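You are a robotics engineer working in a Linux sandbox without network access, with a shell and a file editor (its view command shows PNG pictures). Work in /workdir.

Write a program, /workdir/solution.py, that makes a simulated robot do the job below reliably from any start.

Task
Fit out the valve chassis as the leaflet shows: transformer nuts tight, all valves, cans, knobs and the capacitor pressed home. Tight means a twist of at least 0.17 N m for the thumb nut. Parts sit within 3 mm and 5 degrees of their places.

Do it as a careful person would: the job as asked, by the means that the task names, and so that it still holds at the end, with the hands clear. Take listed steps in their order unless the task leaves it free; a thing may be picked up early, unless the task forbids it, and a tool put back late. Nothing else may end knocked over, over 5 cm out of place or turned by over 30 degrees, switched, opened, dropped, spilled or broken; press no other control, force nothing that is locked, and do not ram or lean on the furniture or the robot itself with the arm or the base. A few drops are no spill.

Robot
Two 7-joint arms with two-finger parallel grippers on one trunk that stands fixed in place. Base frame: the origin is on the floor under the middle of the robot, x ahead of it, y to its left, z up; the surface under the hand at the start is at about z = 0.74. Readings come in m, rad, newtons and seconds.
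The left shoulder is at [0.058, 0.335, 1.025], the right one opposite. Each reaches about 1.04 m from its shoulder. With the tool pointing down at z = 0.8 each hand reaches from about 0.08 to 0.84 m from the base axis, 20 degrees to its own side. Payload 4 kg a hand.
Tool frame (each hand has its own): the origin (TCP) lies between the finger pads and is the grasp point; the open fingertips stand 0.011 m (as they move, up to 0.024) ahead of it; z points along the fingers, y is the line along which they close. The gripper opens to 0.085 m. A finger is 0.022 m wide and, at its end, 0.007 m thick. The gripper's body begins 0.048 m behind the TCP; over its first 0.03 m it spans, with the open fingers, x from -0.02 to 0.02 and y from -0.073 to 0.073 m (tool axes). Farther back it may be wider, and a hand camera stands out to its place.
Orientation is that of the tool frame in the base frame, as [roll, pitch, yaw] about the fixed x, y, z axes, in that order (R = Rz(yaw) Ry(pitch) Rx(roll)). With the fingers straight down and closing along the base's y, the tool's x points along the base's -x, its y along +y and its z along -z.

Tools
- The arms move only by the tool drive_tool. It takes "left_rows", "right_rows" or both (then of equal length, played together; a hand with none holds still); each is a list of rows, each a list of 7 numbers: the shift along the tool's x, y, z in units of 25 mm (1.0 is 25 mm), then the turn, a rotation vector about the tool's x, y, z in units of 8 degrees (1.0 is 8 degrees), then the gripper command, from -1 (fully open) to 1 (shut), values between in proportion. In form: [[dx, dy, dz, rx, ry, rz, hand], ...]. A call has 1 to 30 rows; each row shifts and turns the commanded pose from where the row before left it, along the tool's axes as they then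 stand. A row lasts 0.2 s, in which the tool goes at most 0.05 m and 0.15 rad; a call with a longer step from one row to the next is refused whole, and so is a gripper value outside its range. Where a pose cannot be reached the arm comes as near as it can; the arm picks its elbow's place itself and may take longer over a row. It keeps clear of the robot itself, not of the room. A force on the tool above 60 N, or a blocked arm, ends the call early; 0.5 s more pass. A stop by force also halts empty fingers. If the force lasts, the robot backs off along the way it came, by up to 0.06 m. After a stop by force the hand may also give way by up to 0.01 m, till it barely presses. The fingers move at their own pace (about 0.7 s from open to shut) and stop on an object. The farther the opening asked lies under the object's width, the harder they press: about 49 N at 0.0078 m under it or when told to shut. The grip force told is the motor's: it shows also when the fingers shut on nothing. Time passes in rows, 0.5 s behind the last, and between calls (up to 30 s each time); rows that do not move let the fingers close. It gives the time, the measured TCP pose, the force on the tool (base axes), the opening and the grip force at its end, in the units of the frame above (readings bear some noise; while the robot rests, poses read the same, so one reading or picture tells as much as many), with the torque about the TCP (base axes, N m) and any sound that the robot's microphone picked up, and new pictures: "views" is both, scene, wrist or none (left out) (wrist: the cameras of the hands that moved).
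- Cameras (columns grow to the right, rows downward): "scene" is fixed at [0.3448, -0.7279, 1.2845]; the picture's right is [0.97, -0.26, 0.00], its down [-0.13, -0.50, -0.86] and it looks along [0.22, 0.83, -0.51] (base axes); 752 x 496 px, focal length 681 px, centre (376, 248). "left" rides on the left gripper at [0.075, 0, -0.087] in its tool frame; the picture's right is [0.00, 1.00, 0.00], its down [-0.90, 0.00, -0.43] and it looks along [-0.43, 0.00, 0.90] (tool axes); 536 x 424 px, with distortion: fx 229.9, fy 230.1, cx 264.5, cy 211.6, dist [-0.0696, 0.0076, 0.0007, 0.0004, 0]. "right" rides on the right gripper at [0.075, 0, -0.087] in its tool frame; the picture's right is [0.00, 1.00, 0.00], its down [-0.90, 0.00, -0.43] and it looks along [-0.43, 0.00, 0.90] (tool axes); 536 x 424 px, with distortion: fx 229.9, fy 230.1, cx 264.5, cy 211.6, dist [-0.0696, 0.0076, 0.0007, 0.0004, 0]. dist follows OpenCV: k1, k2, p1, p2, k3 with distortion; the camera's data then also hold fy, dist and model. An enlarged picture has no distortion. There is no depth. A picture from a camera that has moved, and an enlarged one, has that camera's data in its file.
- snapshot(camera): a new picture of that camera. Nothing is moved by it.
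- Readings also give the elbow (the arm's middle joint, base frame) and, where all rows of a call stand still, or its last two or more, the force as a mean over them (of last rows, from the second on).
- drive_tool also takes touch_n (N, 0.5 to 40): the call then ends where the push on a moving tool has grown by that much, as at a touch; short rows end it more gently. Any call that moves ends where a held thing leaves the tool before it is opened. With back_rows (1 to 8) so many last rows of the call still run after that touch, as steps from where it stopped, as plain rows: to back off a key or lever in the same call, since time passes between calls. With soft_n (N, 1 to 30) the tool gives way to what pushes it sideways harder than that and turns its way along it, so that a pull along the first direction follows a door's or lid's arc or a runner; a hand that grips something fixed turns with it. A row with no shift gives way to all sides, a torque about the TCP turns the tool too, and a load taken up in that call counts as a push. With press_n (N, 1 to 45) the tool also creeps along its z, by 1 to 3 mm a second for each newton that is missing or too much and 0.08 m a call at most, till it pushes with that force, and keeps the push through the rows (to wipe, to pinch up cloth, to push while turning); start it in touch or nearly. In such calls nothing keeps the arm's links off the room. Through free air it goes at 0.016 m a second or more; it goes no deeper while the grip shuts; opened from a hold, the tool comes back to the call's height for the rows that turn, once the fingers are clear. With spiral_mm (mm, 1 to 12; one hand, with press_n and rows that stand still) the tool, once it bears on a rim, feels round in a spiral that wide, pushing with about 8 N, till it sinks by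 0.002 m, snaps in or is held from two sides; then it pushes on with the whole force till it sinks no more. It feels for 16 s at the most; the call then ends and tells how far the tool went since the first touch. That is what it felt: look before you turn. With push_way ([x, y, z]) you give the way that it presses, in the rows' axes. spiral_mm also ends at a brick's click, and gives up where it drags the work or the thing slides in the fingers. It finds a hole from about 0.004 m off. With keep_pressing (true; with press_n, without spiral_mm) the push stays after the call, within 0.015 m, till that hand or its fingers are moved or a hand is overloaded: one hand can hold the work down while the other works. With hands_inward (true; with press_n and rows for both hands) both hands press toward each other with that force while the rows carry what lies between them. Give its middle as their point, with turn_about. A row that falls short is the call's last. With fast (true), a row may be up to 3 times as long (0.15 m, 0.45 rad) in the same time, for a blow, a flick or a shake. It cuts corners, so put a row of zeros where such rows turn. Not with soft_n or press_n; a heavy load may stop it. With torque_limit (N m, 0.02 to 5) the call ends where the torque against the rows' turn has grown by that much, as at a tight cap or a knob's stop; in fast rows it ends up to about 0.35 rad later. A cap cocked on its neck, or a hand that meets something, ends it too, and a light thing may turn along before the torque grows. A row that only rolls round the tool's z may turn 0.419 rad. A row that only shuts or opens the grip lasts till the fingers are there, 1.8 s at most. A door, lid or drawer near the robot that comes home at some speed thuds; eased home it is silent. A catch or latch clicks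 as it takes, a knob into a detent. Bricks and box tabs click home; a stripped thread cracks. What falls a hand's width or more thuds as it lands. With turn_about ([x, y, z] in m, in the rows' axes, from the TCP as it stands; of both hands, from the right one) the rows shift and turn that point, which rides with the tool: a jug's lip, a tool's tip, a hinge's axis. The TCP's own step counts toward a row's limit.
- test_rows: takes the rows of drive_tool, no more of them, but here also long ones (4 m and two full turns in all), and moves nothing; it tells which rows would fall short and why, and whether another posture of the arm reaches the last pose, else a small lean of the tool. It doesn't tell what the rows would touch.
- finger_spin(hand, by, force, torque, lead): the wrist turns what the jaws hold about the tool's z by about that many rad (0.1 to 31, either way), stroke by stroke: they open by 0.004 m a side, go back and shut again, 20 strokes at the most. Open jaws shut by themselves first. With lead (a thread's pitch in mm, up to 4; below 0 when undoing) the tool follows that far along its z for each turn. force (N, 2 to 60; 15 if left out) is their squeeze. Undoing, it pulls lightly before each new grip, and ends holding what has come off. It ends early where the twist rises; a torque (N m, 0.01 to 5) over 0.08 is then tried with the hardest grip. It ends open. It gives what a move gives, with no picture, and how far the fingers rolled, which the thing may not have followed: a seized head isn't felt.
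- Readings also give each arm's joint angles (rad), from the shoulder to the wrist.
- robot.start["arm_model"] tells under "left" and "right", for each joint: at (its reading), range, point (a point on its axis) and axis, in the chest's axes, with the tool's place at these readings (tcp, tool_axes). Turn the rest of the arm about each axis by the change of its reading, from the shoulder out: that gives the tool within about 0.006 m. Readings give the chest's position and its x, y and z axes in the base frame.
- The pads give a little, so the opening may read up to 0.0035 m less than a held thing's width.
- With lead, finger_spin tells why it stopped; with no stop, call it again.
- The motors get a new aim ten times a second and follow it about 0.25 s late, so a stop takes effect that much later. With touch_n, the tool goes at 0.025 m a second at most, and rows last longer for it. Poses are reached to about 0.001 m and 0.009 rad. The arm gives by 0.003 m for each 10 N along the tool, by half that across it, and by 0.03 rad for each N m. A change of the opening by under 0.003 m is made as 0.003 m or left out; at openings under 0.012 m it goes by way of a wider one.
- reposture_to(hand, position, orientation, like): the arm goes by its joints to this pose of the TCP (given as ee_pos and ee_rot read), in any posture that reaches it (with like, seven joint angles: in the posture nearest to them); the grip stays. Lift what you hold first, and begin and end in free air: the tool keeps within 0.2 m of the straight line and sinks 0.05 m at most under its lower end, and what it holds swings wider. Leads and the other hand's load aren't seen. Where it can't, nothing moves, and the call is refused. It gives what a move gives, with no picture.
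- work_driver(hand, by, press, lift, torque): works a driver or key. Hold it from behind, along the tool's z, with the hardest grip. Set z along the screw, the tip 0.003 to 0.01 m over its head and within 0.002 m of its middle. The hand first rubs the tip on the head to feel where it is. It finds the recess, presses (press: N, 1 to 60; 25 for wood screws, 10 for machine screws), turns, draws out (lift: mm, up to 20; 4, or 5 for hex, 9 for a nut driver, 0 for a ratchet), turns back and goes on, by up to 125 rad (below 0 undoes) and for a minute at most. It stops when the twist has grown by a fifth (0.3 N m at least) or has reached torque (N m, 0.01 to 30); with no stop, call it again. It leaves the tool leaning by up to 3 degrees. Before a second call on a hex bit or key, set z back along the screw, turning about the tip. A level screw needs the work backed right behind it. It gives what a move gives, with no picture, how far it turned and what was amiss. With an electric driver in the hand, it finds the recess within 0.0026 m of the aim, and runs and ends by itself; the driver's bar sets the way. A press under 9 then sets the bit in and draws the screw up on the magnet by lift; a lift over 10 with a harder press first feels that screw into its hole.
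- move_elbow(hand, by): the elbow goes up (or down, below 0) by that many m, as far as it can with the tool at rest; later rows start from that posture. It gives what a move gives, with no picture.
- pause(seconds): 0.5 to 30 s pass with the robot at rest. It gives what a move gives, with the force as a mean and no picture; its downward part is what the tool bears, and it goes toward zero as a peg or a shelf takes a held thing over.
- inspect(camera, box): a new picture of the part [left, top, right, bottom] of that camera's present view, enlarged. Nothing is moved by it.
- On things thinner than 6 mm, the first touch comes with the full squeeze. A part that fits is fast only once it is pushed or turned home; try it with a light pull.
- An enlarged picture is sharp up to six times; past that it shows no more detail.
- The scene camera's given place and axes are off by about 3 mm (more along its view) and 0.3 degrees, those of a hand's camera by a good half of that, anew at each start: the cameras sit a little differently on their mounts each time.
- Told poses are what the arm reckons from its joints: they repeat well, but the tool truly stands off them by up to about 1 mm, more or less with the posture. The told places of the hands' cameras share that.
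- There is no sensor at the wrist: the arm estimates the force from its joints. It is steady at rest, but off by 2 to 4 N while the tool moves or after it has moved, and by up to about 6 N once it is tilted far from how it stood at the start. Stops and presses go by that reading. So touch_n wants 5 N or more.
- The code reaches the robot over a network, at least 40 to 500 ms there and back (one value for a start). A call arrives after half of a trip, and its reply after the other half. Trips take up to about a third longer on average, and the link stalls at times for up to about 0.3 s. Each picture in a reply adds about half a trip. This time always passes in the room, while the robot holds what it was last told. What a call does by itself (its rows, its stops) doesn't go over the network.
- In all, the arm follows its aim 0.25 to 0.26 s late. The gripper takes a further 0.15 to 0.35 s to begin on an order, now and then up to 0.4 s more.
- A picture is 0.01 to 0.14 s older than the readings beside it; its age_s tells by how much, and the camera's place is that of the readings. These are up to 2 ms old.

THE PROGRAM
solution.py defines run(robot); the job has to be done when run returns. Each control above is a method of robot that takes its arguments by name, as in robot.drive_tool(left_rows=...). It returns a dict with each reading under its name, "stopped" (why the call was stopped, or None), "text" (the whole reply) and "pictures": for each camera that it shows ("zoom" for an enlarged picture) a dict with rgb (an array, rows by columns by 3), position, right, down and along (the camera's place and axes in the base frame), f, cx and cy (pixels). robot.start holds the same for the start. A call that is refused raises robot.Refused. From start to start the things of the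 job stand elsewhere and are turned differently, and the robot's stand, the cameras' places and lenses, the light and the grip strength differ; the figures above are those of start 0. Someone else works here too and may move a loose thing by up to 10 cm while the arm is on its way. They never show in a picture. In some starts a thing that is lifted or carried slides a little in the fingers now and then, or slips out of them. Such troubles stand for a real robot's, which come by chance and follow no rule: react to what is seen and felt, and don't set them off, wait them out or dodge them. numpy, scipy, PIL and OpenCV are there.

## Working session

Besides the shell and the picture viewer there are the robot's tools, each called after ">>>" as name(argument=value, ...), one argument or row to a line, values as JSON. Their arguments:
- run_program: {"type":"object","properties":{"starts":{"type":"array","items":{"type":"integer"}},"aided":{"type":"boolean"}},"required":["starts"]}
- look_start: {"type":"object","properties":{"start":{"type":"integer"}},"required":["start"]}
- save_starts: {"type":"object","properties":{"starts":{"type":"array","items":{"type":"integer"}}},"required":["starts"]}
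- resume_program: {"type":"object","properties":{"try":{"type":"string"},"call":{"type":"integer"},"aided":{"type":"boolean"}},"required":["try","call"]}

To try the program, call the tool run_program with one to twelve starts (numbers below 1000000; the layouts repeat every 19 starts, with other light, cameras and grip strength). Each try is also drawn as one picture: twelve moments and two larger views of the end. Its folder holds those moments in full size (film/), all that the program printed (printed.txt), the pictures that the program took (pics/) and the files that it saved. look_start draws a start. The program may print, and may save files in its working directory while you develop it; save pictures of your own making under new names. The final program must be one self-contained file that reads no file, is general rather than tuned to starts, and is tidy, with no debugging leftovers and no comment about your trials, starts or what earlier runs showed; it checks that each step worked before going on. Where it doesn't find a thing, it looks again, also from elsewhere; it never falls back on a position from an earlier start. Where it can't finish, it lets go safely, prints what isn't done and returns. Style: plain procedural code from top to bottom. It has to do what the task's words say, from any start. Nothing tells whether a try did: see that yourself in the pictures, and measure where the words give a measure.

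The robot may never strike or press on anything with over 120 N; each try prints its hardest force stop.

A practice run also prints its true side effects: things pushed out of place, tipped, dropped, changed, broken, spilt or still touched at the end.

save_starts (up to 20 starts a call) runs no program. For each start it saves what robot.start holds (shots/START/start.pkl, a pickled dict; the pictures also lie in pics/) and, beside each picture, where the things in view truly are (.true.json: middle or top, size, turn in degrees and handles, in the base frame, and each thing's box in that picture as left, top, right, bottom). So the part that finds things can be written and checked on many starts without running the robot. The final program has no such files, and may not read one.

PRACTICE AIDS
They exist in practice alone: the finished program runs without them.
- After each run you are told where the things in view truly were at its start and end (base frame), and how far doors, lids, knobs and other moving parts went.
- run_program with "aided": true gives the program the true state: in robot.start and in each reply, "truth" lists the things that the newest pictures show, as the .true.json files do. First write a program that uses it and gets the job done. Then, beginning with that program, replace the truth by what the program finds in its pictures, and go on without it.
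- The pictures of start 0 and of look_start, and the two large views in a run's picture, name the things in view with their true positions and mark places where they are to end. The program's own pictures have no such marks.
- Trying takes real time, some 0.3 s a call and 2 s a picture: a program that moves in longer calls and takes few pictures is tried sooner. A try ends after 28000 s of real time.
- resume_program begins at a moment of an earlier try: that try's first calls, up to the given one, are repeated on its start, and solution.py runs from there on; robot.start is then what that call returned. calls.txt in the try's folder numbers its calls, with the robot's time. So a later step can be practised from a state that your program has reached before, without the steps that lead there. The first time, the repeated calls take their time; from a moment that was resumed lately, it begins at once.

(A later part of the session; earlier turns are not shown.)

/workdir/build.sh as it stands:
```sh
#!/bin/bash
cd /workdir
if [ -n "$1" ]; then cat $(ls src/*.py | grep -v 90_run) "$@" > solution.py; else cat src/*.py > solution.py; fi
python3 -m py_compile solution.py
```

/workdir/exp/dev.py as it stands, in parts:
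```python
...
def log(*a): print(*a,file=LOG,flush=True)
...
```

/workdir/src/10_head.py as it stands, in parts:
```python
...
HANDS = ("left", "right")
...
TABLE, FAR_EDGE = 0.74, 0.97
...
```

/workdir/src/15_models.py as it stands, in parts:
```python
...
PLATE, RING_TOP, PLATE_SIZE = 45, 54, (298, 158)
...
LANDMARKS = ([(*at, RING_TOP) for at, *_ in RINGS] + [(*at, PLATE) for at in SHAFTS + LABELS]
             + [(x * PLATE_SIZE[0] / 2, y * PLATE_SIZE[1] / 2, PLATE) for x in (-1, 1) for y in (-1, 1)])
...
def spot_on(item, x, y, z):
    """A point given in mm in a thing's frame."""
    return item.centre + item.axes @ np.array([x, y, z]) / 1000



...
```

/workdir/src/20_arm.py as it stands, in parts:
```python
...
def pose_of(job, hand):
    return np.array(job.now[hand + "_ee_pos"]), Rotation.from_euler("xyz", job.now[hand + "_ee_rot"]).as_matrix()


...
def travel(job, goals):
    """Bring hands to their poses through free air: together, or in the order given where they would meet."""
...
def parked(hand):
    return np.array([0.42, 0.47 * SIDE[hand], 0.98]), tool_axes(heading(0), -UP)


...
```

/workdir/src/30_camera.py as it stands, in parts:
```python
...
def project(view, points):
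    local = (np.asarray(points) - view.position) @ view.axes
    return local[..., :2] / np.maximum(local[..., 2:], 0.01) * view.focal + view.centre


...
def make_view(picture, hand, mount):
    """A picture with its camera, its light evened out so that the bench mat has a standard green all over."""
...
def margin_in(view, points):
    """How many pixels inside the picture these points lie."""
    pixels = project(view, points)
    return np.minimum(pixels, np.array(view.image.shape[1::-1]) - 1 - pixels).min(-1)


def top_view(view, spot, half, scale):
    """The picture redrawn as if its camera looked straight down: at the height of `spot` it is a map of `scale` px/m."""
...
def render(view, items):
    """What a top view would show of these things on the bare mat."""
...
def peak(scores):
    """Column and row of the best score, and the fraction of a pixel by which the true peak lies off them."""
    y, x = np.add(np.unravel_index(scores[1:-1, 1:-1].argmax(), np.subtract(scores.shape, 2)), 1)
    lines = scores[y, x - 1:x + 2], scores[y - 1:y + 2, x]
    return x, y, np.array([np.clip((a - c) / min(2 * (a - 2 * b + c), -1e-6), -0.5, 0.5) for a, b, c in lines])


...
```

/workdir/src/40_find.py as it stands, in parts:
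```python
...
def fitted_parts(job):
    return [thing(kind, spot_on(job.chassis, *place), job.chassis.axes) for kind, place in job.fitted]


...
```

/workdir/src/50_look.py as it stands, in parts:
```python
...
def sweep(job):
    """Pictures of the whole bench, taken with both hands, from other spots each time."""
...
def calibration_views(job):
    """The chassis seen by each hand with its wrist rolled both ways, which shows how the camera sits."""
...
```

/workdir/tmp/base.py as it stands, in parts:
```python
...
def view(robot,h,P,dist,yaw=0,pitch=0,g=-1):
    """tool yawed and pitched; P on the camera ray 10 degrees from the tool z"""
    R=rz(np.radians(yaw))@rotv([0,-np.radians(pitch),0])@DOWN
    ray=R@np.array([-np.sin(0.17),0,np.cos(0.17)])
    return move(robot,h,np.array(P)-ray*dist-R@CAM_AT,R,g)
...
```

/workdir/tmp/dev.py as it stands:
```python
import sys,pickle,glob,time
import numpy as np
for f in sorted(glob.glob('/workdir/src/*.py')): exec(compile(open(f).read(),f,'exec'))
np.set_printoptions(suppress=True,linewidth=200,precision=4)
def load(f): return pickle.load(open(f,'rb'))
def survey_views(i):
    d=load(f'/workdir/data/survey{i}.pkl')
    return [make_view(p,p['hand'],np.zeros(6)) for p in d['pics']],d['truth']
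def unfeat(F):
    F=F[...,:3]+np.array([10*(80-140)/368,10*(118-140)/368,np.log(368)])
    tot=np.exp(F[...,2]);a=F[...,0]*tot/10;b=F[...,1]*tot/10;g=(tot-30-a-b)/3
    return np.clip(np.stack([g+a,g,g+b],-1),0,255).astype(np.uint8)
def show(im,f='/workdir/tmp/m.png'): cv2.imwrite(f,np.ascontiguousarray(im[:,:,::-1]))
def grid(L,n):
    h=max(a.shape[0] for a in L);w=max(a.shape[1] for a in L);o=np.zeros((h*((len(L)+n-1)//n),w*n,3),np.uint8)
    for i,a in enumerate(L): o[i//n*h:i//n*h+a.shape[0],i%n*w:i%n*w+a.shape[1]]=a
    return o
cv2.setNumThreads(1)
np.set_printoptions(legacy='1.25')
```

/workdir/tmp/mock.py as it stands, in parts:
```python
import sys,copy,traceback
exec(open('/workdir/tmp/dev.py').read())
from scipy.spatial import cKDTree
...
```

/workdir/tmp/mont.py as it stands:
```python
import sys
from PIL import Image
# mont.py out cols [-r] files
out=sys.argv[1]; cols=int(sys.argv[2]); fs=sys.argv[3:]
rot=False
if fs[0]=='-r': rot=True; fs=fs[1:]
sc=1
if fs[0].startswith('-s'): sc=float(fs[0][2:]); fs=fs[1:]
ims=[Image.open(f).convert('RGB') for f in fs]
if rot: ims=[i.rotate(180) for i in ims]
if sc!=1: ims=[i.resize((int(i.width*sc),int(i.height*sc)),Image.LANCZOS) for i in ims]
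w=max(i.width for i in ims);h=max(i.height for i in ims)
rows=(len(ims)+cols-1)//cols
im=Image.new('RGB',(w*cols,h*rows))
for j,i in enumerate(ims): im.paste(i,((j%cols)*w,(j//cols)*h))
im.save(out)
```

```bash
cd /workdir && cat > tmp/lg.sh <<'EOF'
# lg.sh RUN PATTERN [width]: compact log lines
sed -E "s/\{'stopped in row[^}]*\}//; s/STOP ommanded pose now lies.*tool got/TOUCH/; s/hand out of reach, approached as far as the arm can/SHORT/; s/the (left|right) tool went since the first touch/went/; s/'//g; s/ drive / /; s/  +/ /g; s/\[ /[/g; s/ \]/]/g; s/0\.([0-9])/.\1/g; s/press_home>|approach>|pick>//; s/ mount.*wall/ wall/" runs/$1/log.txt | grep -E "$2" | cut -c1-${3:-170}
EOF
bash tmp/lg.sh 014_start29 "STEP|TROUB|touch_n: 6|press|home" | tail -n +17; echo; bash tmp/lg.sh 014_start36 "STEP|TROUB|touch_n: 6|press|home|before|after|picked|close_on|heard" | head -70
python3 - <<'EOF'
import pickle,glob
f=sorted(glob.glob('/workdir/shots/*/start.pkl'))[0];s=pickle.load(open(f,'rb'))
for h in ('left','right'): print(h,[(j['range'],[round(a,2) for a in j['axis']]) for j in s['arm_model'][h]['joints']] if 'joints' in s['arm_model'][h] else s['arm_model'][h])
EOF
```

```text
149 352.6 lower 15 {touch_n: 6} R [.442 .0867 .8442] F[.4, .2, 1.6] w.0252 g55.2 TOUCH 
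150 37.2 press 3 {press_n: 28, spiral_mm: 4} R [.4424 .0863 .844] F[1.0, .9, 6.8] w.0252 g54.6 {went: [.0003, -.0006, -.0001]}
151 372.0 press 4 {press_n: 36} R [.442 .0871 .8427] F[-6.4, -6.3, 34.6] w.0252 g54.9 {heard: snap}
=== STEP 3 screening can call 153 real 1249
 home [.494 .1475 .842] chassis [.4663 .1185 .74] 49.09
169 412.9 lower 15 {touch_n: 6} R [.4946 .1477 .8442] F[1.8, .7, 1.5] w.0252 g54.4 TOUCH 
170 43.4 press 3 {press_n: 28, spiral_mm: 4} R [.496 .1487 .8439] F[-.2, -.2, 7.9] w.0252 g54.7 {went: [.0012, .0006, -.0002]}
171 432.1 press 4 {press_n: 36} R [.4955 .1489 .8428] F[-9.3, -7.3, 34.4] w.0252 g54.6 {heard: snap}
=== STEP 4 coil can call 173 real 1557
 home [.4676 .1168 .8415] chassis [.4661 .1181 .74] 48.98
190 474.7 lower 5 {touch_n: 6} R [.4682 .1166 .8493] F[.4, .0, 1.8] w.0261 g54.8 TOUCH 
191 483.4 press 3 {press_n: 28, spiral_mm: 4} R [.4705 .1199 .8422] F[-2.6, -.2, .8] w.0261 g54.6 STOP or is held from two sides; the commanded pose is now the measured o

=== STEP 0 small valve call 35 real 189
 before small valve [.7294 .0225 .7495] ax[.79 .61 0.] fit .74
 after small valve [.7303 .0217 .7495] ax[.79 .61 0.] fit .74
40 94.5 close_on>set_grip 1 R [.7135 .0091 .7678] F[.6, .7, -1.0] w.0189 g64.4 
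 picked right cost 4.7 way 1.6 aside False hold small valve [.015 -0. .0231] ax[.97 0. .26] fit -1.00 recv small valve [-0. 0. .0269] ax[0. 0. -1.] fit -1.00
44 104.5 hand_over>close_on>set_grip 1 L [.6097 -.0784 .8361] F[2.3, 1.4, -2.5] w.0179 g64.4 
 home [.5735 .1514 .8399] chassis [.5335 .1505 .74] 178.48
51 115.8 lower 5 {touch_n: 6} L [.5736 .1515 .8441] F[-1.2, .7, 2.0] w.0179 g64.4 TOUCH 
52 133.3 press 3 {press_n: 28, spiral_mm: 4} L [.5729 .1501 .8427] F[1.0, 12.8, 6.0] w.0179 g64.6 {went: [-.0006, -.0015, -.0006]}
53 135.0 press 4 {press_n: 36} L [.5732 .1502 .8369] F[-5.6, 16.4, 32.8] w.0179 g64.7 {heard: snap}
=== STEP 1 small valve call 55 real 473
 before small valve [.7497 -.0481 .7495] ax[-.26 -.97 0.] fit .79
 after small valve [.7503 -.0496 .7495] ax[-.27 -.96 0.] fit .79
60 149.6 close_on>set_grip 1 R [.7507 -.034 .7702] F[.9, -.9, -.2] w.0189 g64.7 
 picked right cost 5.9 way 2.5 aside False hold small valve [-.0155 -0. .0207] ax[-1. 0. -0.] fit -1.00 recv small valve [-0. 0. .0239] ax[0. 0. -1.] fit -1.00
65 166.6 hand_over>close_on>set_grip 1 L [.6094 -.0328 .8369] F[3.0, 2.7, -2.7] w.0189 g65.0 
 home [.4928 .154 .8369] chassis [.5327 .151 .74] 178.64
72 177.9 lower 5 {touch_n: 6} L [.493 .1536 .8426] F[-.7, .5, 2.2] w.0189 g65.1 TOUCH 
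73 195.4 press 3 {press_n: 28, spiral_mm: 4} L [.4954 .1516 .8412] F[-1.3, 13.2, 6.3] w.0182 g64.5 {went: [.0025, -.002, -.0011]}
74 197.0 press 4 {press_n: 36} L [.5007 .1497 .8371] F[-.5, 15.0, 32.0] w.0182 g64.5 
=== STEP 2 small valve call 76 real 740
 before small valve [.5545 -.2639 .7495] ax[.99 -.16 0.] fit .38
!!! TROUBLE the small valve is no longer where it was
=== STEP 2 small valve call 105 real 865
!!! TROUBLE there is no room for the fingers round the small valve
=== STEP 2 small valve call 132 real 1016
!!! TROUBLE there is no room for the fingers round the small valve
=== STEP 2 small valve call 159 real 1134
!!! TROUBLE there is no room for the fingers round the small valve
=== STEP 2 small valve call 186 real 1278
!!! TROUBLE there is no room for the fingers round the small valve
=== STEP 2 small valve call 213 real 1456
 before small valve [.5429 -.2467 .7495] ax[.33 .94 0.] fit .61
 after small valve [.5426 -.2468 .7495] ax[.36 .93 0.] fit .61
218 492.1 close_on>set_grip 1 L [.532 -.2432 .766] F[.0, 2.3, -1.0] w.0509 g62.9 
 picked left cost 24.1 way 8.6 aside True hold small valve [.0066 .0014 .0188] ax[.19 -.98 .05] fit -1.00 recv None
 before small valve [.46 -.24 .7495] ax[.36 .93 0.] fit -1.00
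 after small valve [.459 -.2406 .7495] ax[.29 .96 0.] fit -1.00
228 512.1 close_on>set_grip 1 R [.4553 -.2562 .7654] F[.7, -1.4, -1.9] w.0189 g64.7 
 picked right cost 3.9 way .0 aside False hold small valve [.0155 -0. .0164] ax[1. -0. -0.] fit -1.00 recv small valve [-0. 0. .0239] ax[0. 0. -1.] fit -1.00
232 524.7 hand_over>close_on>set_grip 1 L [.6108 -.2327 .8364] F[1.2, 2.1, -.6] w.0182 g64.5 
 home [.4127 .156 .8369] chassis [.5326 .1512 .74] 178.69
239 535.7 lower 5 {touch_n: 6} L [.4134 .1555 .8426] F[1.7, 2.5, .7] w.0179 g64.4 TOUCH 
240 553.2 press 3 {press_n: 28, spiral_mm: 4} L [.4058 .1589 .8384] F[3.4, .0, 7.0] w.0179 g64.6 {went: [-.0074, .0033, -.0028]}
241 554.9 press 4 {press_n: 36} L [.4055 .1592 .8376] F[-2.9, 3.4, 36.3] w.0179 g65.1 
=== STEP 3 large valve call 243 real 1822
 before large valve [.4771 -.3813 .7555] ax[.98 .21 0.] fit .78
 after large valve [.4784 -.3821 .7555] ax[.98 .21 0.] fit .78
248 568.6 close_on>set_grip 1 R [.4667 -.3843 .7657] F[-.2, -1.1, .6] w.0301 g64.6 
 picked right cost 2.3 way .0 aside False hold large valve [.012 -0. .0097] ax[1. 0. -0.] fit -1.00 recv large valve [-0. 0. .0272] ax[0. 0. -1.] fit -1.00
252 579.9 hand_over>close_on>set_grip 1 L [.6084 -.28 .8385] F[1.7, 3.1, -.2] w.0291 g64.6 
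!!! TROUBLE the chassis is not where it was
=== STEP 3 large valve call 310 real 2118
 before large valve [.6219 -.5817 .7555] ax[.99 .1 0.] fit .36
!!! TROUBLE the large valve is no longer where it was
=== STEP 3 large valve call 339 real 2276
 before large valve [.9592 -.3456 .7555] ax[-.91 -.41 0.] fit .38
!!! TROUBLE the large valve is no longer where it was
=== STEP 3 large valve call 368 real 2454
 before large valve [.4228 -.6134 .7555] ax[-.97 -.23 0.] fit .35
!!! TROUBLE the large valve is no longer where it was
=== STEP 3 large valve call 397 real 2589
 before large valve [.6219 -.5815 .7555] ax[.99 .1 0.] fit .36
!!! TROUBLE the large valve is no longer where it was
=== STEP 3 large valve call 426 real 2711
!!! TROUBLE there is no room for the fingers round the large valve
left {'at': [-0.29548, 0.31713, -0.58503, 1.54549, 0.17802, 1.33378, 2.8318], 'range': [[-3.05433, 3.05433], [-2.19911, 2.19911], [-3.05433, 3.05433], [0.03491, 2.53073], [-3.05433, 3.05433], [-2.04204, 2.04204], [-3.05433, 3.05433]], 'point': [[0.06, 0.33, -0.1284], [0.0584, 0.3351, 0.0], [0.1193, 0.3603, 0.1999], [0.1804, 0.3734, 0.4009], [0.3718, 0.3058, 0.3528], [0.4698, 0.2743, 0.3278], [0.4695, 0.2742, 0.1604]], 'axis': [[0.0, 0.0, -1.0], [-0.2912, 0.9567, 0.0], [0.2983, 0.0908, 0.9501], [0.2592, 0.9504, -0.1722], [0.9259, -0.2952, -0.2358], [0.3038, 0.9527, -0.0002], [-0.0011, 0.0002, -1.0]], 'slides': [False, False, False, False, False, False, False], 'tcp': [0.4694, 0.2742, 0.0183], 'tool_axes': [[-1.0, -0.0011, 0.0011], [-0.0011, 1.0, 0.0002], [-0.0011, 0.0002, -1.0]]}
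right {'at': [-0.1323, 0.31957, -0.7751, 1.47742, 0.22375, 1.43449, 2.49338], 'range': [[-3.05433, 3.05433], [-2.19911, 2.19911], [-3.05433, 3.05433], [0.03491, 2.53073], [-3.05433, 3.05433], [-2.04204, 2.04204], [-3.05433, 3.05433]], 'point': [[0.06, -0.33, -0.1284], [0.0593, -0.3353, 0.0], [0.124, -0.3504, 0.1997], [0.1859, -0.354, 0.4009], [0.347, -0.2244, 0.3741], [0.4306, -0.1609, 0.3598], [0.4306, -0.1607, 0.1924]], 'axis': [[0.0, 0.0, 1.0], [0.1319, 0.9913, 0.0], [-0.3114, 0.0414, -0.9494], [-0.5643, 0.7958, 0.2198], [-0.7903, -0.5977, 0.135], [-0.6032, 0.7976, 0.0], [-0.0008, -0.0005, 1.0]], 'slides': [False, False, False, False, False, False, False], 'tcp': [0.4307, -0.1606, 0.0503], 'tool_axes': [[-1.0, 0.0007, -0.0008], [0.0007, 1.0, 0.0005], [0.0008, 0.0005, -1.0]]}
```

```bash
cd /workdir && ls runs/014_start19 | grep -v "^pic" | head -20; sed -n 28,38p runs/014_start19/calls.txt | cut -c1-200; bash tmp/lg.sh 014_start19 "calib" | head -9; echo; bash tmp/lg.sh 014_start22 "STEP|TROUB|touch_n: (6|12|14)|press|home|before|after|picked|close_on|heard|STOP|SHORT" 200| head -60
```

```text
calls.txt
film
film.png
log.txt
printed.txt
solution.py
state035.pkl
state090.pkl
state120.pkl
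state174.pkl
survey035.pkl
survey090.pkl
survey120.pkl
survey174.pkl
28 39.7 s drive_tool
29 40.0 s inspect
30 46.7 s drive_tool
31 47.1 s inspect
32 52.1 s drive_tool
33 52.4 s inspect
34 59.1 s drive_tool
35 59.4 s inspect
36 89.4 s drive_tool
37 90.5 s drive_tool
38 91.6 s drive_tool
28 39.7 survey>calibration_views>travel 13 L [.4595 .0857 .9661] F[.8, -.2, 1.2] w.0604 g.0 R [.4199 -.4695 .98] F[.2, -.8, -2.3] w.0604 g.1 
29 survey>calibration_views>look PIC left
30 46.7 survey>calibration_views>travel 28 L [.4965 .1585 .9658] F[-1.5, -1.4, .3] w.0604 g.1 
31 survey>calibration_views>look PIC left
32 52.1 survey>calibration_views>travel 20 L [.4208 .4698 .9804] F[-.9, -.8, .9] w.0604 g.1 R [.5045 .1111 .9659] F[-1.5, .2, -1.2] w.0604 g.1 
33 survey>calibration_views>look PIC right
34 59.1 survey>calibration_views>travel 28 R [.4431 .1659 .9662] F[-.4, -.7, .0] w.0604 g.0 
35 survey>calibration_views>look PIC right

=== STEP 0 transformer call 35 real 176
 before transformer [.6944 .4702 .7585] ax[0. 0. 1.] fit .91
 after transformer [.6954 .4701 .7585] ax[0. 0. 1.] fit .91
40 84.5 close_on>set_grip 1 L [.6961 .47 .7653] F[-.8, 1.1, 1.6] w.0522 g53.6 
 picked left cost 1.5 way .0 aside False hold transformer [0. 0. .0068] ax[0. 0. -1.] fit -1.00 recv None
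 home [.7033 .091 .8103] chassis [.6508 -.0069 .74] -104.67
46 92.8 seat_transformer>lower 13 {touch_n: 12} L [.7044 .0898 .8563] F[-.2, -.5, -4.9] w.0522 g53.0 TOUCH 
47 99.9 seat_transformer>press 3 {press_n: 10, spiral_mm: 3} L [.7035 .0925 .8113] F[-1.2, 1.4, -4.1] w.0522 g53.6 STOP or is held from two sides; the commanded pose is now the measured one {went: [-.
48 101.0 seat_transformer 2 {touch_n: 14} L [.7038 .0925 .8113] F[-3.4, 2.1, 5.3] w.0522 g53.5 
=== STEP 1 nut call 50 real 324
 before nut [.6465 .2967 .7465] ax[0. 0. 1.] fit .85
 after nut [.6465 .2966 .7465] ax[0. 0. 1.] fit .85
55 112.1 close_on>set_grip 1 L [.6468 .2964 .7692] F[.6, 2.7, .4] w.0248 g53.5 
56 113.4 pick 1 L [.6463 .2965 .7947] F[.0, -.6, .1] w.0 g41.7 STOP e held thing left the tool; the commanded pose is now the measured one 
!!! TROUBLE the nut slipped out of the fingers
=== STEP 1 nut call 83 real 461
 before nut [.6447 .2925 .7465] ax[0. 0. 1.] fit .86
 after nut [.6446 .2925 .7465] ax[0. 0. 1.] fit .86
88 168.2 close_on>set_grip 1 L [.6451 .2923 .768] F[.2, 1.0, .9] w.0244 g53.7 
 picked left cost 2.6 way .0 aside False hold nut [0. 0. .0221] ax[0. 0. -1.] fit -1.00 recv None
!!! TROUBLE the chassis is not where it was
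=== STEP 1 nut call 145 real 824
 before nut [.5183 .5405 .7465] ax[0. 0. 1.] fit .88
 after nut [.5181 .5399 .7465] ax[0. 0. 1.] fit .88
150 266.1 close_on>set_grip 1 L [.5181 .5403 .7684] F[1.0, .4, 1.7] w.0248 g54.3 
 picked left cost 2.6 way .0 aside False hold nut [0. 0. .0221] ax[0. 0. -1.] fit -1.00 recv None
168 292.4 travel 10 L [.6079 .1996 .9035] F[-.8, 1.0, .9] w.0 g4.9 R [.4515 -.4028 .9942] F[.5, 1.2, .8] w.0603 g.0 STOP e held thing left the tool; the commanded pose is now the measured one {heard: 
!!! TROUBLE the nut slipped out of the fingers
=== STEP 1 nut call 195 real 1054
 before nut [.7393 .3312 .7465] ax[0. 0. 1.] fit .89
 after nut [.7386 .3307 .7465] ax[0. 0. 1.] fit .89
200 348.8 close_on>set_grip 1 L [.7387 .3319 .7674] F[.0, .7, 1.6] w.0248 g53.3 
 picked left cost 3.0 way .0 aside False hold nut [0. 0. .0221] ax[0. 0. -1.] fit -1.00 recv None
 home [.6771 .1009 .8486] chassis [.6489 -.0033 .74] -105.16
214 368.1 screw_on_nut>lower 6 {touch_n: 6} L [.6768 .1003 .8555] F[.3, -.2, -1.7] w.0244 g53.7 TOUCH 
!!! TROUBLE the nut did not run down its stud
=== STEP 1 nut call 243 real 1252
 before nut [.5672 .2572 .7465] ax[0. 0. 1.] fit .61
 after nut [.5613 .2589 .7465] ax[0. 0. 1.] fit .61
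!!! TROUBLE something is in the way of the fingers
=== STEP 1 nut call 275 real 1437
 before nut [.5691 .2573 .7615] ax[0. 0. 1.] fit .64
 after nut [.5697 .2571 .7615] ax[0. 0. 1.] fit .64
280 481.9 close_on>set_grip 1 L [.5701 .2574 .7835] F[.3, 1.9, 1.7] w.0248 g53.9 
 picked left cost 2.6 way .0 aside False hold nut [0. 0. .0221] ax[0. 0. -1.] fit -1.00 recv None
282 483.9 travel 5 L [.5752 .2491 .8111] F[-.7, .8, -.1] w.0 g4.9 STOP e held thing left the tool; the commanded pose is now the measured one 
!!! TROUBLE the nut slipped out of the fingers
```

```bash
cd /workdir && ls runs/014_start19/film; python3 tmp/mont.py tmp/m.png 2 -s0.8 $(ls runs/014_start19/film/*.png | sed -n '3p;4p') $(ls runs/014_start29/film/*.png | tail -2)
```

```text
00_0s.png
01_18s.png
02_30s.png
03_52s.png
04_95s.png
05_109s.png
06_133s.png
07_150s.png
08_200s.png
09_253s.png
10_282s.png
11_335s.png
```

View /workdir/tmp/m.png

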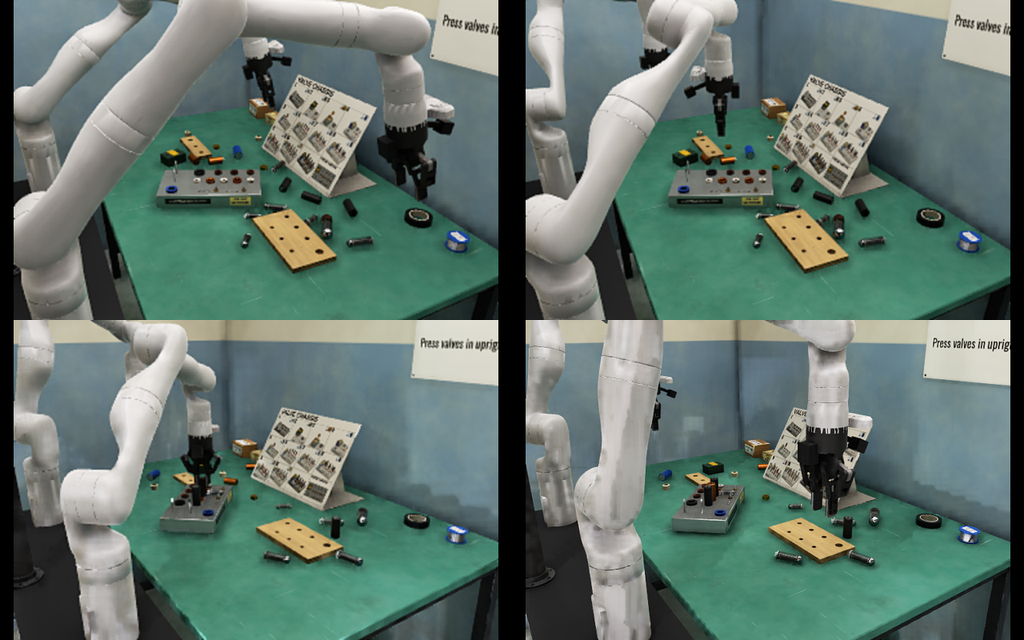

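```bash
cd /workdir
for r in 22 29 36; do grep -E "PIC" runs/014_start$r/log.txt | grep -vE "sweep|calib" | awk -v r=$r '{printf "%s:%s:%s ", r,$1,substr($2,1,12)}'; echo; done; cat > tmp/pics.py <<'EOF'
import sys
exec(open('/workdir/tmp/dev.py').read())
# pics.py cols scale run:n ...
L=[]
for a in sys.argv[3:]:
    r,n=a.split(':');p=load(glob.glob(f'/workdir/runs/*{r}/pic{int(n):03d}.pkl')[-1]);im=cv2.resize(p['rgb'],None,fx=float(sys.argv[2]),fy=float(sys.argv[2]),interpolation=cv2.INTER_AREA)
    cv2.putText(im,a,(3,14),0,.5,(255,255,0),1);L.append(im)
show(grid(L,int(sys.argv[1])))
EOF
ls runs/014_start22/pics | head -3
```

```text
22:37:pick>look_cl 22:43:approach>loo 22:52:pick>look_cl 22:85:pick>look_cl 22:91:approach>loo 22:93:approach>fin 22:95:approach>fin 22:97:approach>fin 22:99:approach>loo 22:101:approach>fin 22:103:approach>fin 22:105:approach>fin 22:107:approach>loo 22:109:approach>fin 22:111:approach>fin 22:113:approach>fin 22:147:pick>look_cl 22:153:approach>loo 22:155:approach>fin 22:157:approach>fin 22:159:approach>fin 22:161:approach>loo 22:163:approach>fin 22:165:approach>fin 22:167:approach>fin 22:197:pick>look_cl 22:203:approach>loo 22:205:approach>fin 22:207:approach>fin 22:209:approach>fin 22:211:approach>loo 22:245:pick>look_cl 22:277:pick>look_cl 
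29:37:pick>look_cl 29:48:approach>loo 29:57:pick>look_cl 29:86:pick>look_cl 29:97:approach>loo 29:106:pick>look_cl 29:135:pick>look_cl 29:146:approach>loo 29:155:pick>look_cl 29:166:approach>loo 29:175:pick>look_cl 29:187:approach>loo 
36:37:pick>look_cl 36:48:approach>loo 36:57:pick>look_cl 36:69:approach>loo 36:78:pick>look_cl 36:215:pick>look_cl 36:225:pick>look_cl 36:236:approach>loo 36:245:pick>look_cl 36:256:approach>loo 36:258:approach>fin 36:260:approach>fin 36:262:approach>fin 36:264:approach>loo 36:266:approach>fin 36:268:approach>fin 36:270:approach>fin 36:272:approach>loo 36:274:approach>fin 36:276:approach>fin 36:278:approach>fin 36:312:pick>look_cl 36:341:pick>look_cl 36:370:pick>look_cl 36:399:pick>look_cl 
000_left.json
000_left.png
000_right.json
```

```bash
cd /workdir && python3 tmp/pics.py 4 0.62 014_start22:43 014_start22:91 014_start36:256 014_start29:166 014_start29:48 014_start29:106 014_start36:215 014_start36:78 014_start22:52 014_start22:245 014_start22:277 014_start29:135
```

```text
(no output)
```

View /workdir/tmp/m.png

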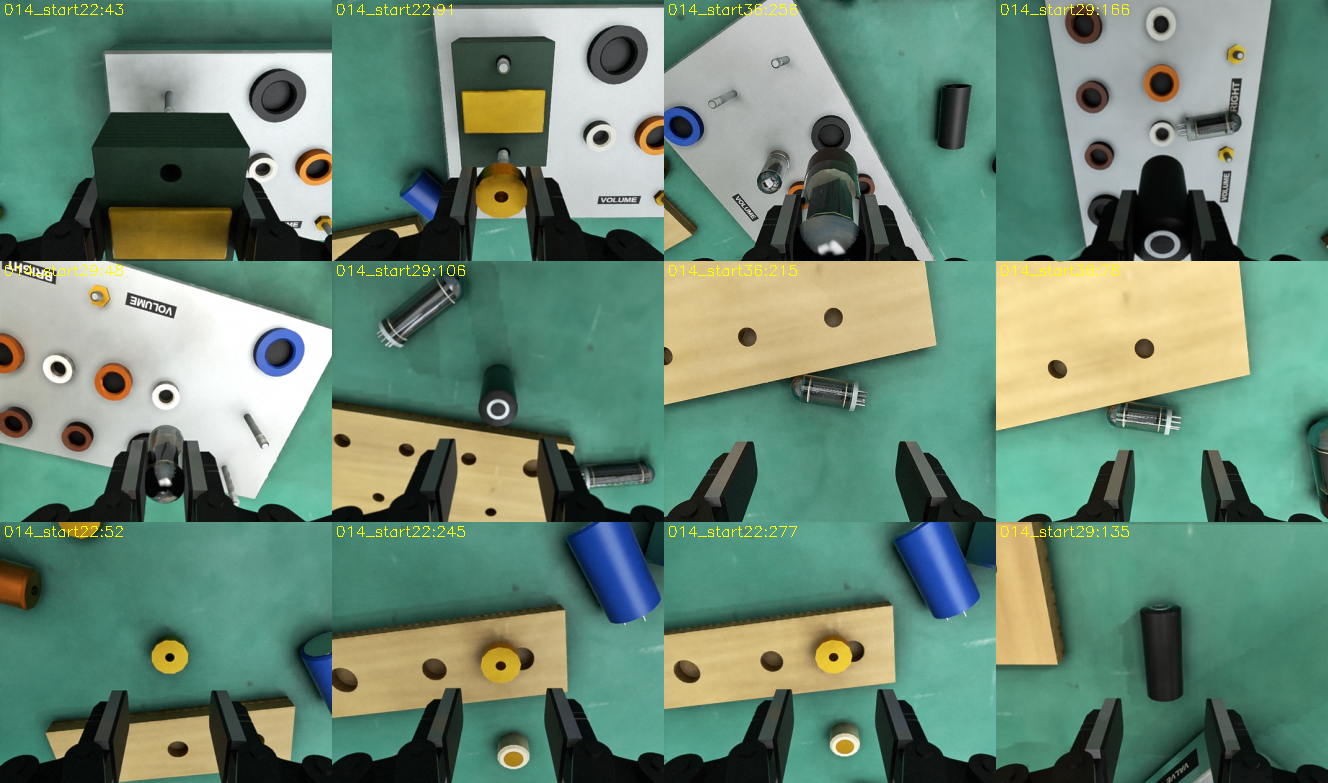

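```bash
cd /workdir && cat > exp/e6.py <<'EOF'

import pickle
def run(robot):
    job=SimpleNamespace(**pickle.load(open('/workdir/runs/014_start19/state035.pkl','rb')),robot=robot,now=robot.start)
    job.aim={h:pose_of(job,h) for h in HANDS};job.sweeps=0;f=open('log.txt','w');chassis=job.chassis;job.chassis=None;fu,lo=job.furniture,job.loose;job.furniture=[];job.loose=[];job.wall=.67
    global look
    def look(job,h,p): print(h[0],np.round(job.aim[h][0],2),np.round(job.now[h+'_joint angles'],2),np.round(job.now[h+'_elbow'],2),file=f,flush=True)
    sweep(job);job.chassis=chassis;job.furniture=fu;calibration_views(job);look(job,'left',0)
    for h in HANDS:
        travel(job,{h:parked(h)});look(job,h,0);t=job.now['time_s']
        job.now=robot.reposture_to(hand=h,position=job.now[h+'_ee_pos'],orientation=job.now[h+'_ee_rot'],like=[0,.5,0,1.5,0,1.2,0]);job.aim[h]=pose_of(job,h);look(job,h,0);print(job.now['time_s']-t,job.now['stopped'],file=f,flush=True)
EOF
./build.sh exp/e6.py
```

```text
(no output)
```

>>> run_program(
  starts=[19],
)

```text
start 19: the program ran to its end; ended at 59 s after 16 calls; force stops 0; side effects: none; picture: runs/015_start19/film.png
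truly, at the start (base frame, m): valve chassis middle [0.501, 0.113, 0.785], turned -25.0 degrees; mains transformer middle [0.465, 0.385, 0.758], turned 105.0 degrees; small valve middle [0.691, -0.149, 0.749], turned -67.0 degrees; small valve middle [0.557, -0.062, 0.749], turned -121.0 degrees; small valve middle [0.492, -0.157, 0.749], turned 144.0 degrees; tall valve middle [0.636, -0.053, 0.751], turned 53.0 degrees; tall valve middle [0.769, 0.176, 0.751], turned -60.0 degrees; tall valve middle [0.749, -0.289, 0.751], turned 79.0 degrees; large valve middle [0.707, -0.202, 0.755], turned -34.0 degrees; copper coil can middle [0.594, 0.305, 0.753], turned -7.0 degrees; copper coil can middle [0.527, 0.346, 0.753], turned -176.0 degrees; smoothing capacitor middle [0.688, 0.335, 0.755], turned 72.0 degrees; screening can middle [0.755, -0.054, 0.753], turned 115.0 degrees; screening can middle [0.824, -0.148, 0.753], turned -110.0 degrees; screening can middle [0.724, 0.049, 0.753], turned 45.0 degrees; control knob middle [0.821, 0.428, 0.749], turned -37.0 degrees
truly, at the end (base frame, m): valve chassis middle [0.501, 0.113, 0.785], turned -25.0 degrees; mains transformer middle [0.465, 0.385, 0.758], turned 105.0 degrees; small valve middle [0.691, -0.149, 0.749], turned -67.0 degrees; small valve middle [0.557, -0.062, 0.749], turned -121.0 degrees; small valve middle [0.492, -0.157, 0.749], turned 144.0 degrees; tall valve middle [0.636, -0.053, 0.751], turned 53.0 degrees; tall valve middle [0.769, 0.176, 0.751], turned -60.0 degrees; tall valve middle [0.749, -0.289, 0.751], turned 79.0 degrees; large valve middle [0.707, -0.202, 0.755], turned -34.0 degrees; copper coil can middle [0.594, 0.305, 0.753], turned -7.0 degrees; copper coil can middle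 [0.527, 0.346, 0.753], turned -176.0 degrees; smoothing capacitor middle [0.688, 0.335, 0.755], turned 72.0 degrees; screening can middle [0.755, -0.054, 0.753], turned 115.0 degrees; screening can middle [0.824, -0.148, 0.753], turned -110.0 degrees; control knob middle [0.821, 0.428, 0.749], turned -37.0 degrees; control knob middle [0.587, 0.595, 0.749], turned 124.0 degrees
```

```bash
cd /workdir && sed -E 's/  +/ /g; s/\[ /[/g' runs/015_start19/log.txt
```

```text
l [0.39 0.53 1.01] [1.85 -0.32 2.23 1.73 0.26 1.22 -0.22] [0.11 0.45 1.43]
r [0.39 -0.07 1.01] [0.53 0.32 -0.17 1.6 0.06 1.23 -0.04] [0.18 -0.27 1.42]
l [0.59 0.54 1.01] [2.37 -0.76 2.34 1.05 0.52 1.52 -0.28] [0.28 0.52 1.33]
r [0.59 -0.06 1.01] [0.43 0.73 -0.07 0.9 0.05 1.51 -0.03] [0.32 -0.22 1.34]
l [0.73 0.52 0.99] [2.55 -0.9 2.35 0.83 0.66 1.35 -0.24] [0.34 0.5 1.29]
r [0.73 -0.08 0.99] [0.33 0.89 -0.05 0.67 0.04 1.34 -0. ] [0.37 -0.23 1.29]
l [0.76 0.35 1. ] [2.93 -1.03 2.33 0.45 0.71 1.66 -0.14] [0.41 0.39 1.25]
r [0.72 -0.26 0.99] [0.1 0.73 -0. 0.97 0. 1.19 0.01] [0.34 -0.31 1.34]
l [0.59 0.35 1.01] [2.61 -0.67 2.26 1.25 0.5 1.44 -0.33] [0.29 0.45 1.36]
r [0.59 -0.25 1.01] [0.13 0.56 -0.02 1.21 0.01 1.37 -0. ] [0.28 -0.31 1.38]
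l [0.39 0.35 1.01] [2.06 -0.14 2.06 1.91 0.14 1.17 -0.09] [0.1 0.37 1.44]
r [0.39 -0.26 1.01] [0.14 0.11 -0.08 1.87 0. 1.16 0.01] [0.11 -0.33 1.44]
l [0.39 0.16 1.01] [2.64 -0.34 1.96 1.8 0.33 1.23 -0.31] [0.18 0.38 1.42]
r [0.39 -0.44 1.01] [-0.16 0.14 0.19 1.83 -0.03 1.18 0.05] [0.12 -0.34 1.44]
l [0.59 0.16 1.01] [2.99 -0.76 2.21 1.12 0.58 1.52 -0.34] [0.34 0.36 1.34]
r [0.59 -0.44 1.01] [-0.14 0.58 0.15 1.17 -0.09 1.4 0.07] [0.29 -0.37 1.38]
l [0.73 0.17 0.99] [3.02 -0.9 2.26 0.9 0.71 1.34 -0.29] [0.38 0.35 1.29]
r [0.72 -0.44 0.99] [-0.1 0.75 0.13 0.95 -0.1 1.21 0.06] [0.35 -0.36 1.33]
l [0.46 0.09 0.97] [3.05 -0.6 2.17 1.58 0.52 1.24 -2.4 ] [0.29 0.34 1.37]
l [0.5 0.16 0.97] [2.76 -1.11 1.39 1.58 1.1 1.73 1.08] [0.41 0.46 1.22]
r [0.51 0.11 0.97] [0.59 0.91 -0.57 0.79 0.44 1.53 1.77] [0.34 -0.15 1.29]
r [0.44 0.17 0.97] [0.98 0.84 0.19 0.82 -0.14 1.48 -1.89] [0.24 -0.07 1.3 ]
l [0.42 0.47 0.98] [1.81 -0.78 1.52 1.82 0.79 1.43 -0.45] [0.14 0.61 1.33]
l [0.42 0.47 0.98] [1.81 -0.78 1.52 1.82 0.79 1.43 -0.45] [0.14 0.61 1.33]
l [0.42 0.47 0.98] [-0.29 0.26 0.1 1.79 -0.03 1.1 0.4 ] [0.16 0.37 1.43]
6.399999999999999 None
r [0.42 -0.47 0.98] [-0.38 0.26 -0.01 1.78 0. 1.1 0.37] [0.16 -0.37 1.43]
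r [0.42 -0.47 0.98] [-0.38 0.26 -0.01 1.78 0. 1.1 0.37] [0.16 -0.37 1.43]
1.8000000000000043 None
```

```bash
cd /workdir && export OMP_NUM_THREADS=1
cat >> tmp/dev.py <<'EOF'
def pic(run,n,mount):
    p=load(f'/workdir/runs/{run}/pic{n:03d}.pkl');return make_view(p,p['hand'],mount[p['hand']])
def state_at(run,n,kind='state'):
    f=max(f for f in glob.glob(f'/workdir/runs/{run}/{kind}*.pkl') if int(f[-7:-4])<=n);return SimpleNamespace(**load(f))
EOF
cat > tmp/q.py <<'EOF'
exec(open('/workdir/tmp/dev.py').read())
L=[]
for run,n in (('014_start22',43),('014_start22',91),('014_start36',256),('014_start29',166),('014_start29',48)):
    job=state_at(run,n)
    if n==91: job.chassis=state_at(run,n,'survey').chassis
    view=pic(run,n,job.mount)
    scale = min(2000, 1.2 * view.focal / (view.position[2] - TABLE - PLATE / 1000))
    top = top_view(view, spot_on(job.chassis, 0, 0, PLATE), 0.2, scale)
    expected = render(top, [job.chassis, *fitted_parts(job)])[..., :3]
    half, span = int(0.018 * scale), int(.008 * scale);s=[]
    for k,mark in enumerate(LANDMARKS):
        point = spot_on(job.chassis, *mark);pixel = project(top, point);u, v = np.round(pixel).astype(int)
        window = np.s_[v - half - span:v + half + span + 1, u - half - span:u + half + span + 1]
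        if margin_in(view,point)>0:
            ok=top.seen[max(v - half + 2, 0):v + half - 1, max(u - half + 2, 0):u + half - 1].all()
            scores = cv2.matchTemplate(top.image[window], expected[v - half:v + half + 1, u - half:u + half + 1], cv2.TM_CCOEFF_NORMED)
            x,y,f=peak(scores);s.append(f"{k}{'' if ok else 'x'}:{scores[y,x]:.2f}({(x+f[0]-span)/scale*1000:.1f},{(y+f[1]-span)/scale*1000:.1f})")
    print(run,n,job.chassis.centre,' '.join(s))
    if n in(91,256): L+=[cv2.resize(unfeat(a),(520,520)) for a in (top.image,expected)]
show(grid(L,2))
EOF
python3 tmp/q.py
```

```text
014_start22 43 [ 0.6478 -0.0032  0.74  ] 0:0.19(7.8,7.8) 1:0.67(0.4,-0.2) 5:0.30(2.1,0.3) 8x:0.58(1.8,-2.0) 10x:0.56(0.1,0.4) 12:0.20(-4.7,-5.5) 14:0.28(-7.8,-7.8) 15:0.95(0.2,1.8)
014_start22 91 [ 0.6479 -0.0032  0.74  ] 0:0.08(-6.0,0.3) 1:0.69(0.0,-0.6) 5:0.69(1.4,-0.5) 8x:0.49(0.8,-0.0) 10x:0.40(0.3,0.4) 12:0.81(1.3,-0.1) 14:0.20(-0.6,7.8) 15x:0.97(-0.4,1.4)
014_start36 256 [0.5326 0.1512 0.74  ] 0x:0.51(-0.8,2.0) 1:0.55(-0.3,0.5) 2:0.40(-0.9,0.3) 3:0.31(-3.1,5.4) 5:0.75(6.5,7.8) 6:-0.09(-4.3,-7.8) 8:0.42(0.1,-0.9) 9x:0.16(-6.6,3.9) 10:0.10(4.0,5.1) 12:0.67(3.5,0.7)
014_start29 166 [0.4663 0.1183 0.74  ] 1:0.35(-0.0,-0.3) 2:0.80(-0.2,-0.4) 3:0.83(-0.3,-0.4) 4x:0.78(-0.6,-0.4) 5:0.04(-7.8,-7.8) 6:0.47(-7.8,7.8) 7x:0.60(-0.6,-0.1) 8:0.15(-7.8,-2.8) 9:0.82(-0.3,-0.5) 10:0.84(-0.4,0.9) 11:0.87(0.2,-0.1) 12:0.87(1.1,-1.1) 13:0.65(2.1,-2.5)
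014_start29 48 [0.4663 0.1189 0.74  ] 0:0.59(0.1,-0.6) 1:0.19(5.5,1.3) 2:0.83(0.3,-0.4) 3x:0.69(-0.5,0.6) 5:0.86(0.7,-0.2) 6:0.80(0.5,0.3) 8:0.80(0.1,-0.7) 10x:0.87(0.2,-1.1) 12:0.83(0.2,-0.4) 13x:0.32(-7.8,-2.0) 15:0.78(7.2,4.8)
```

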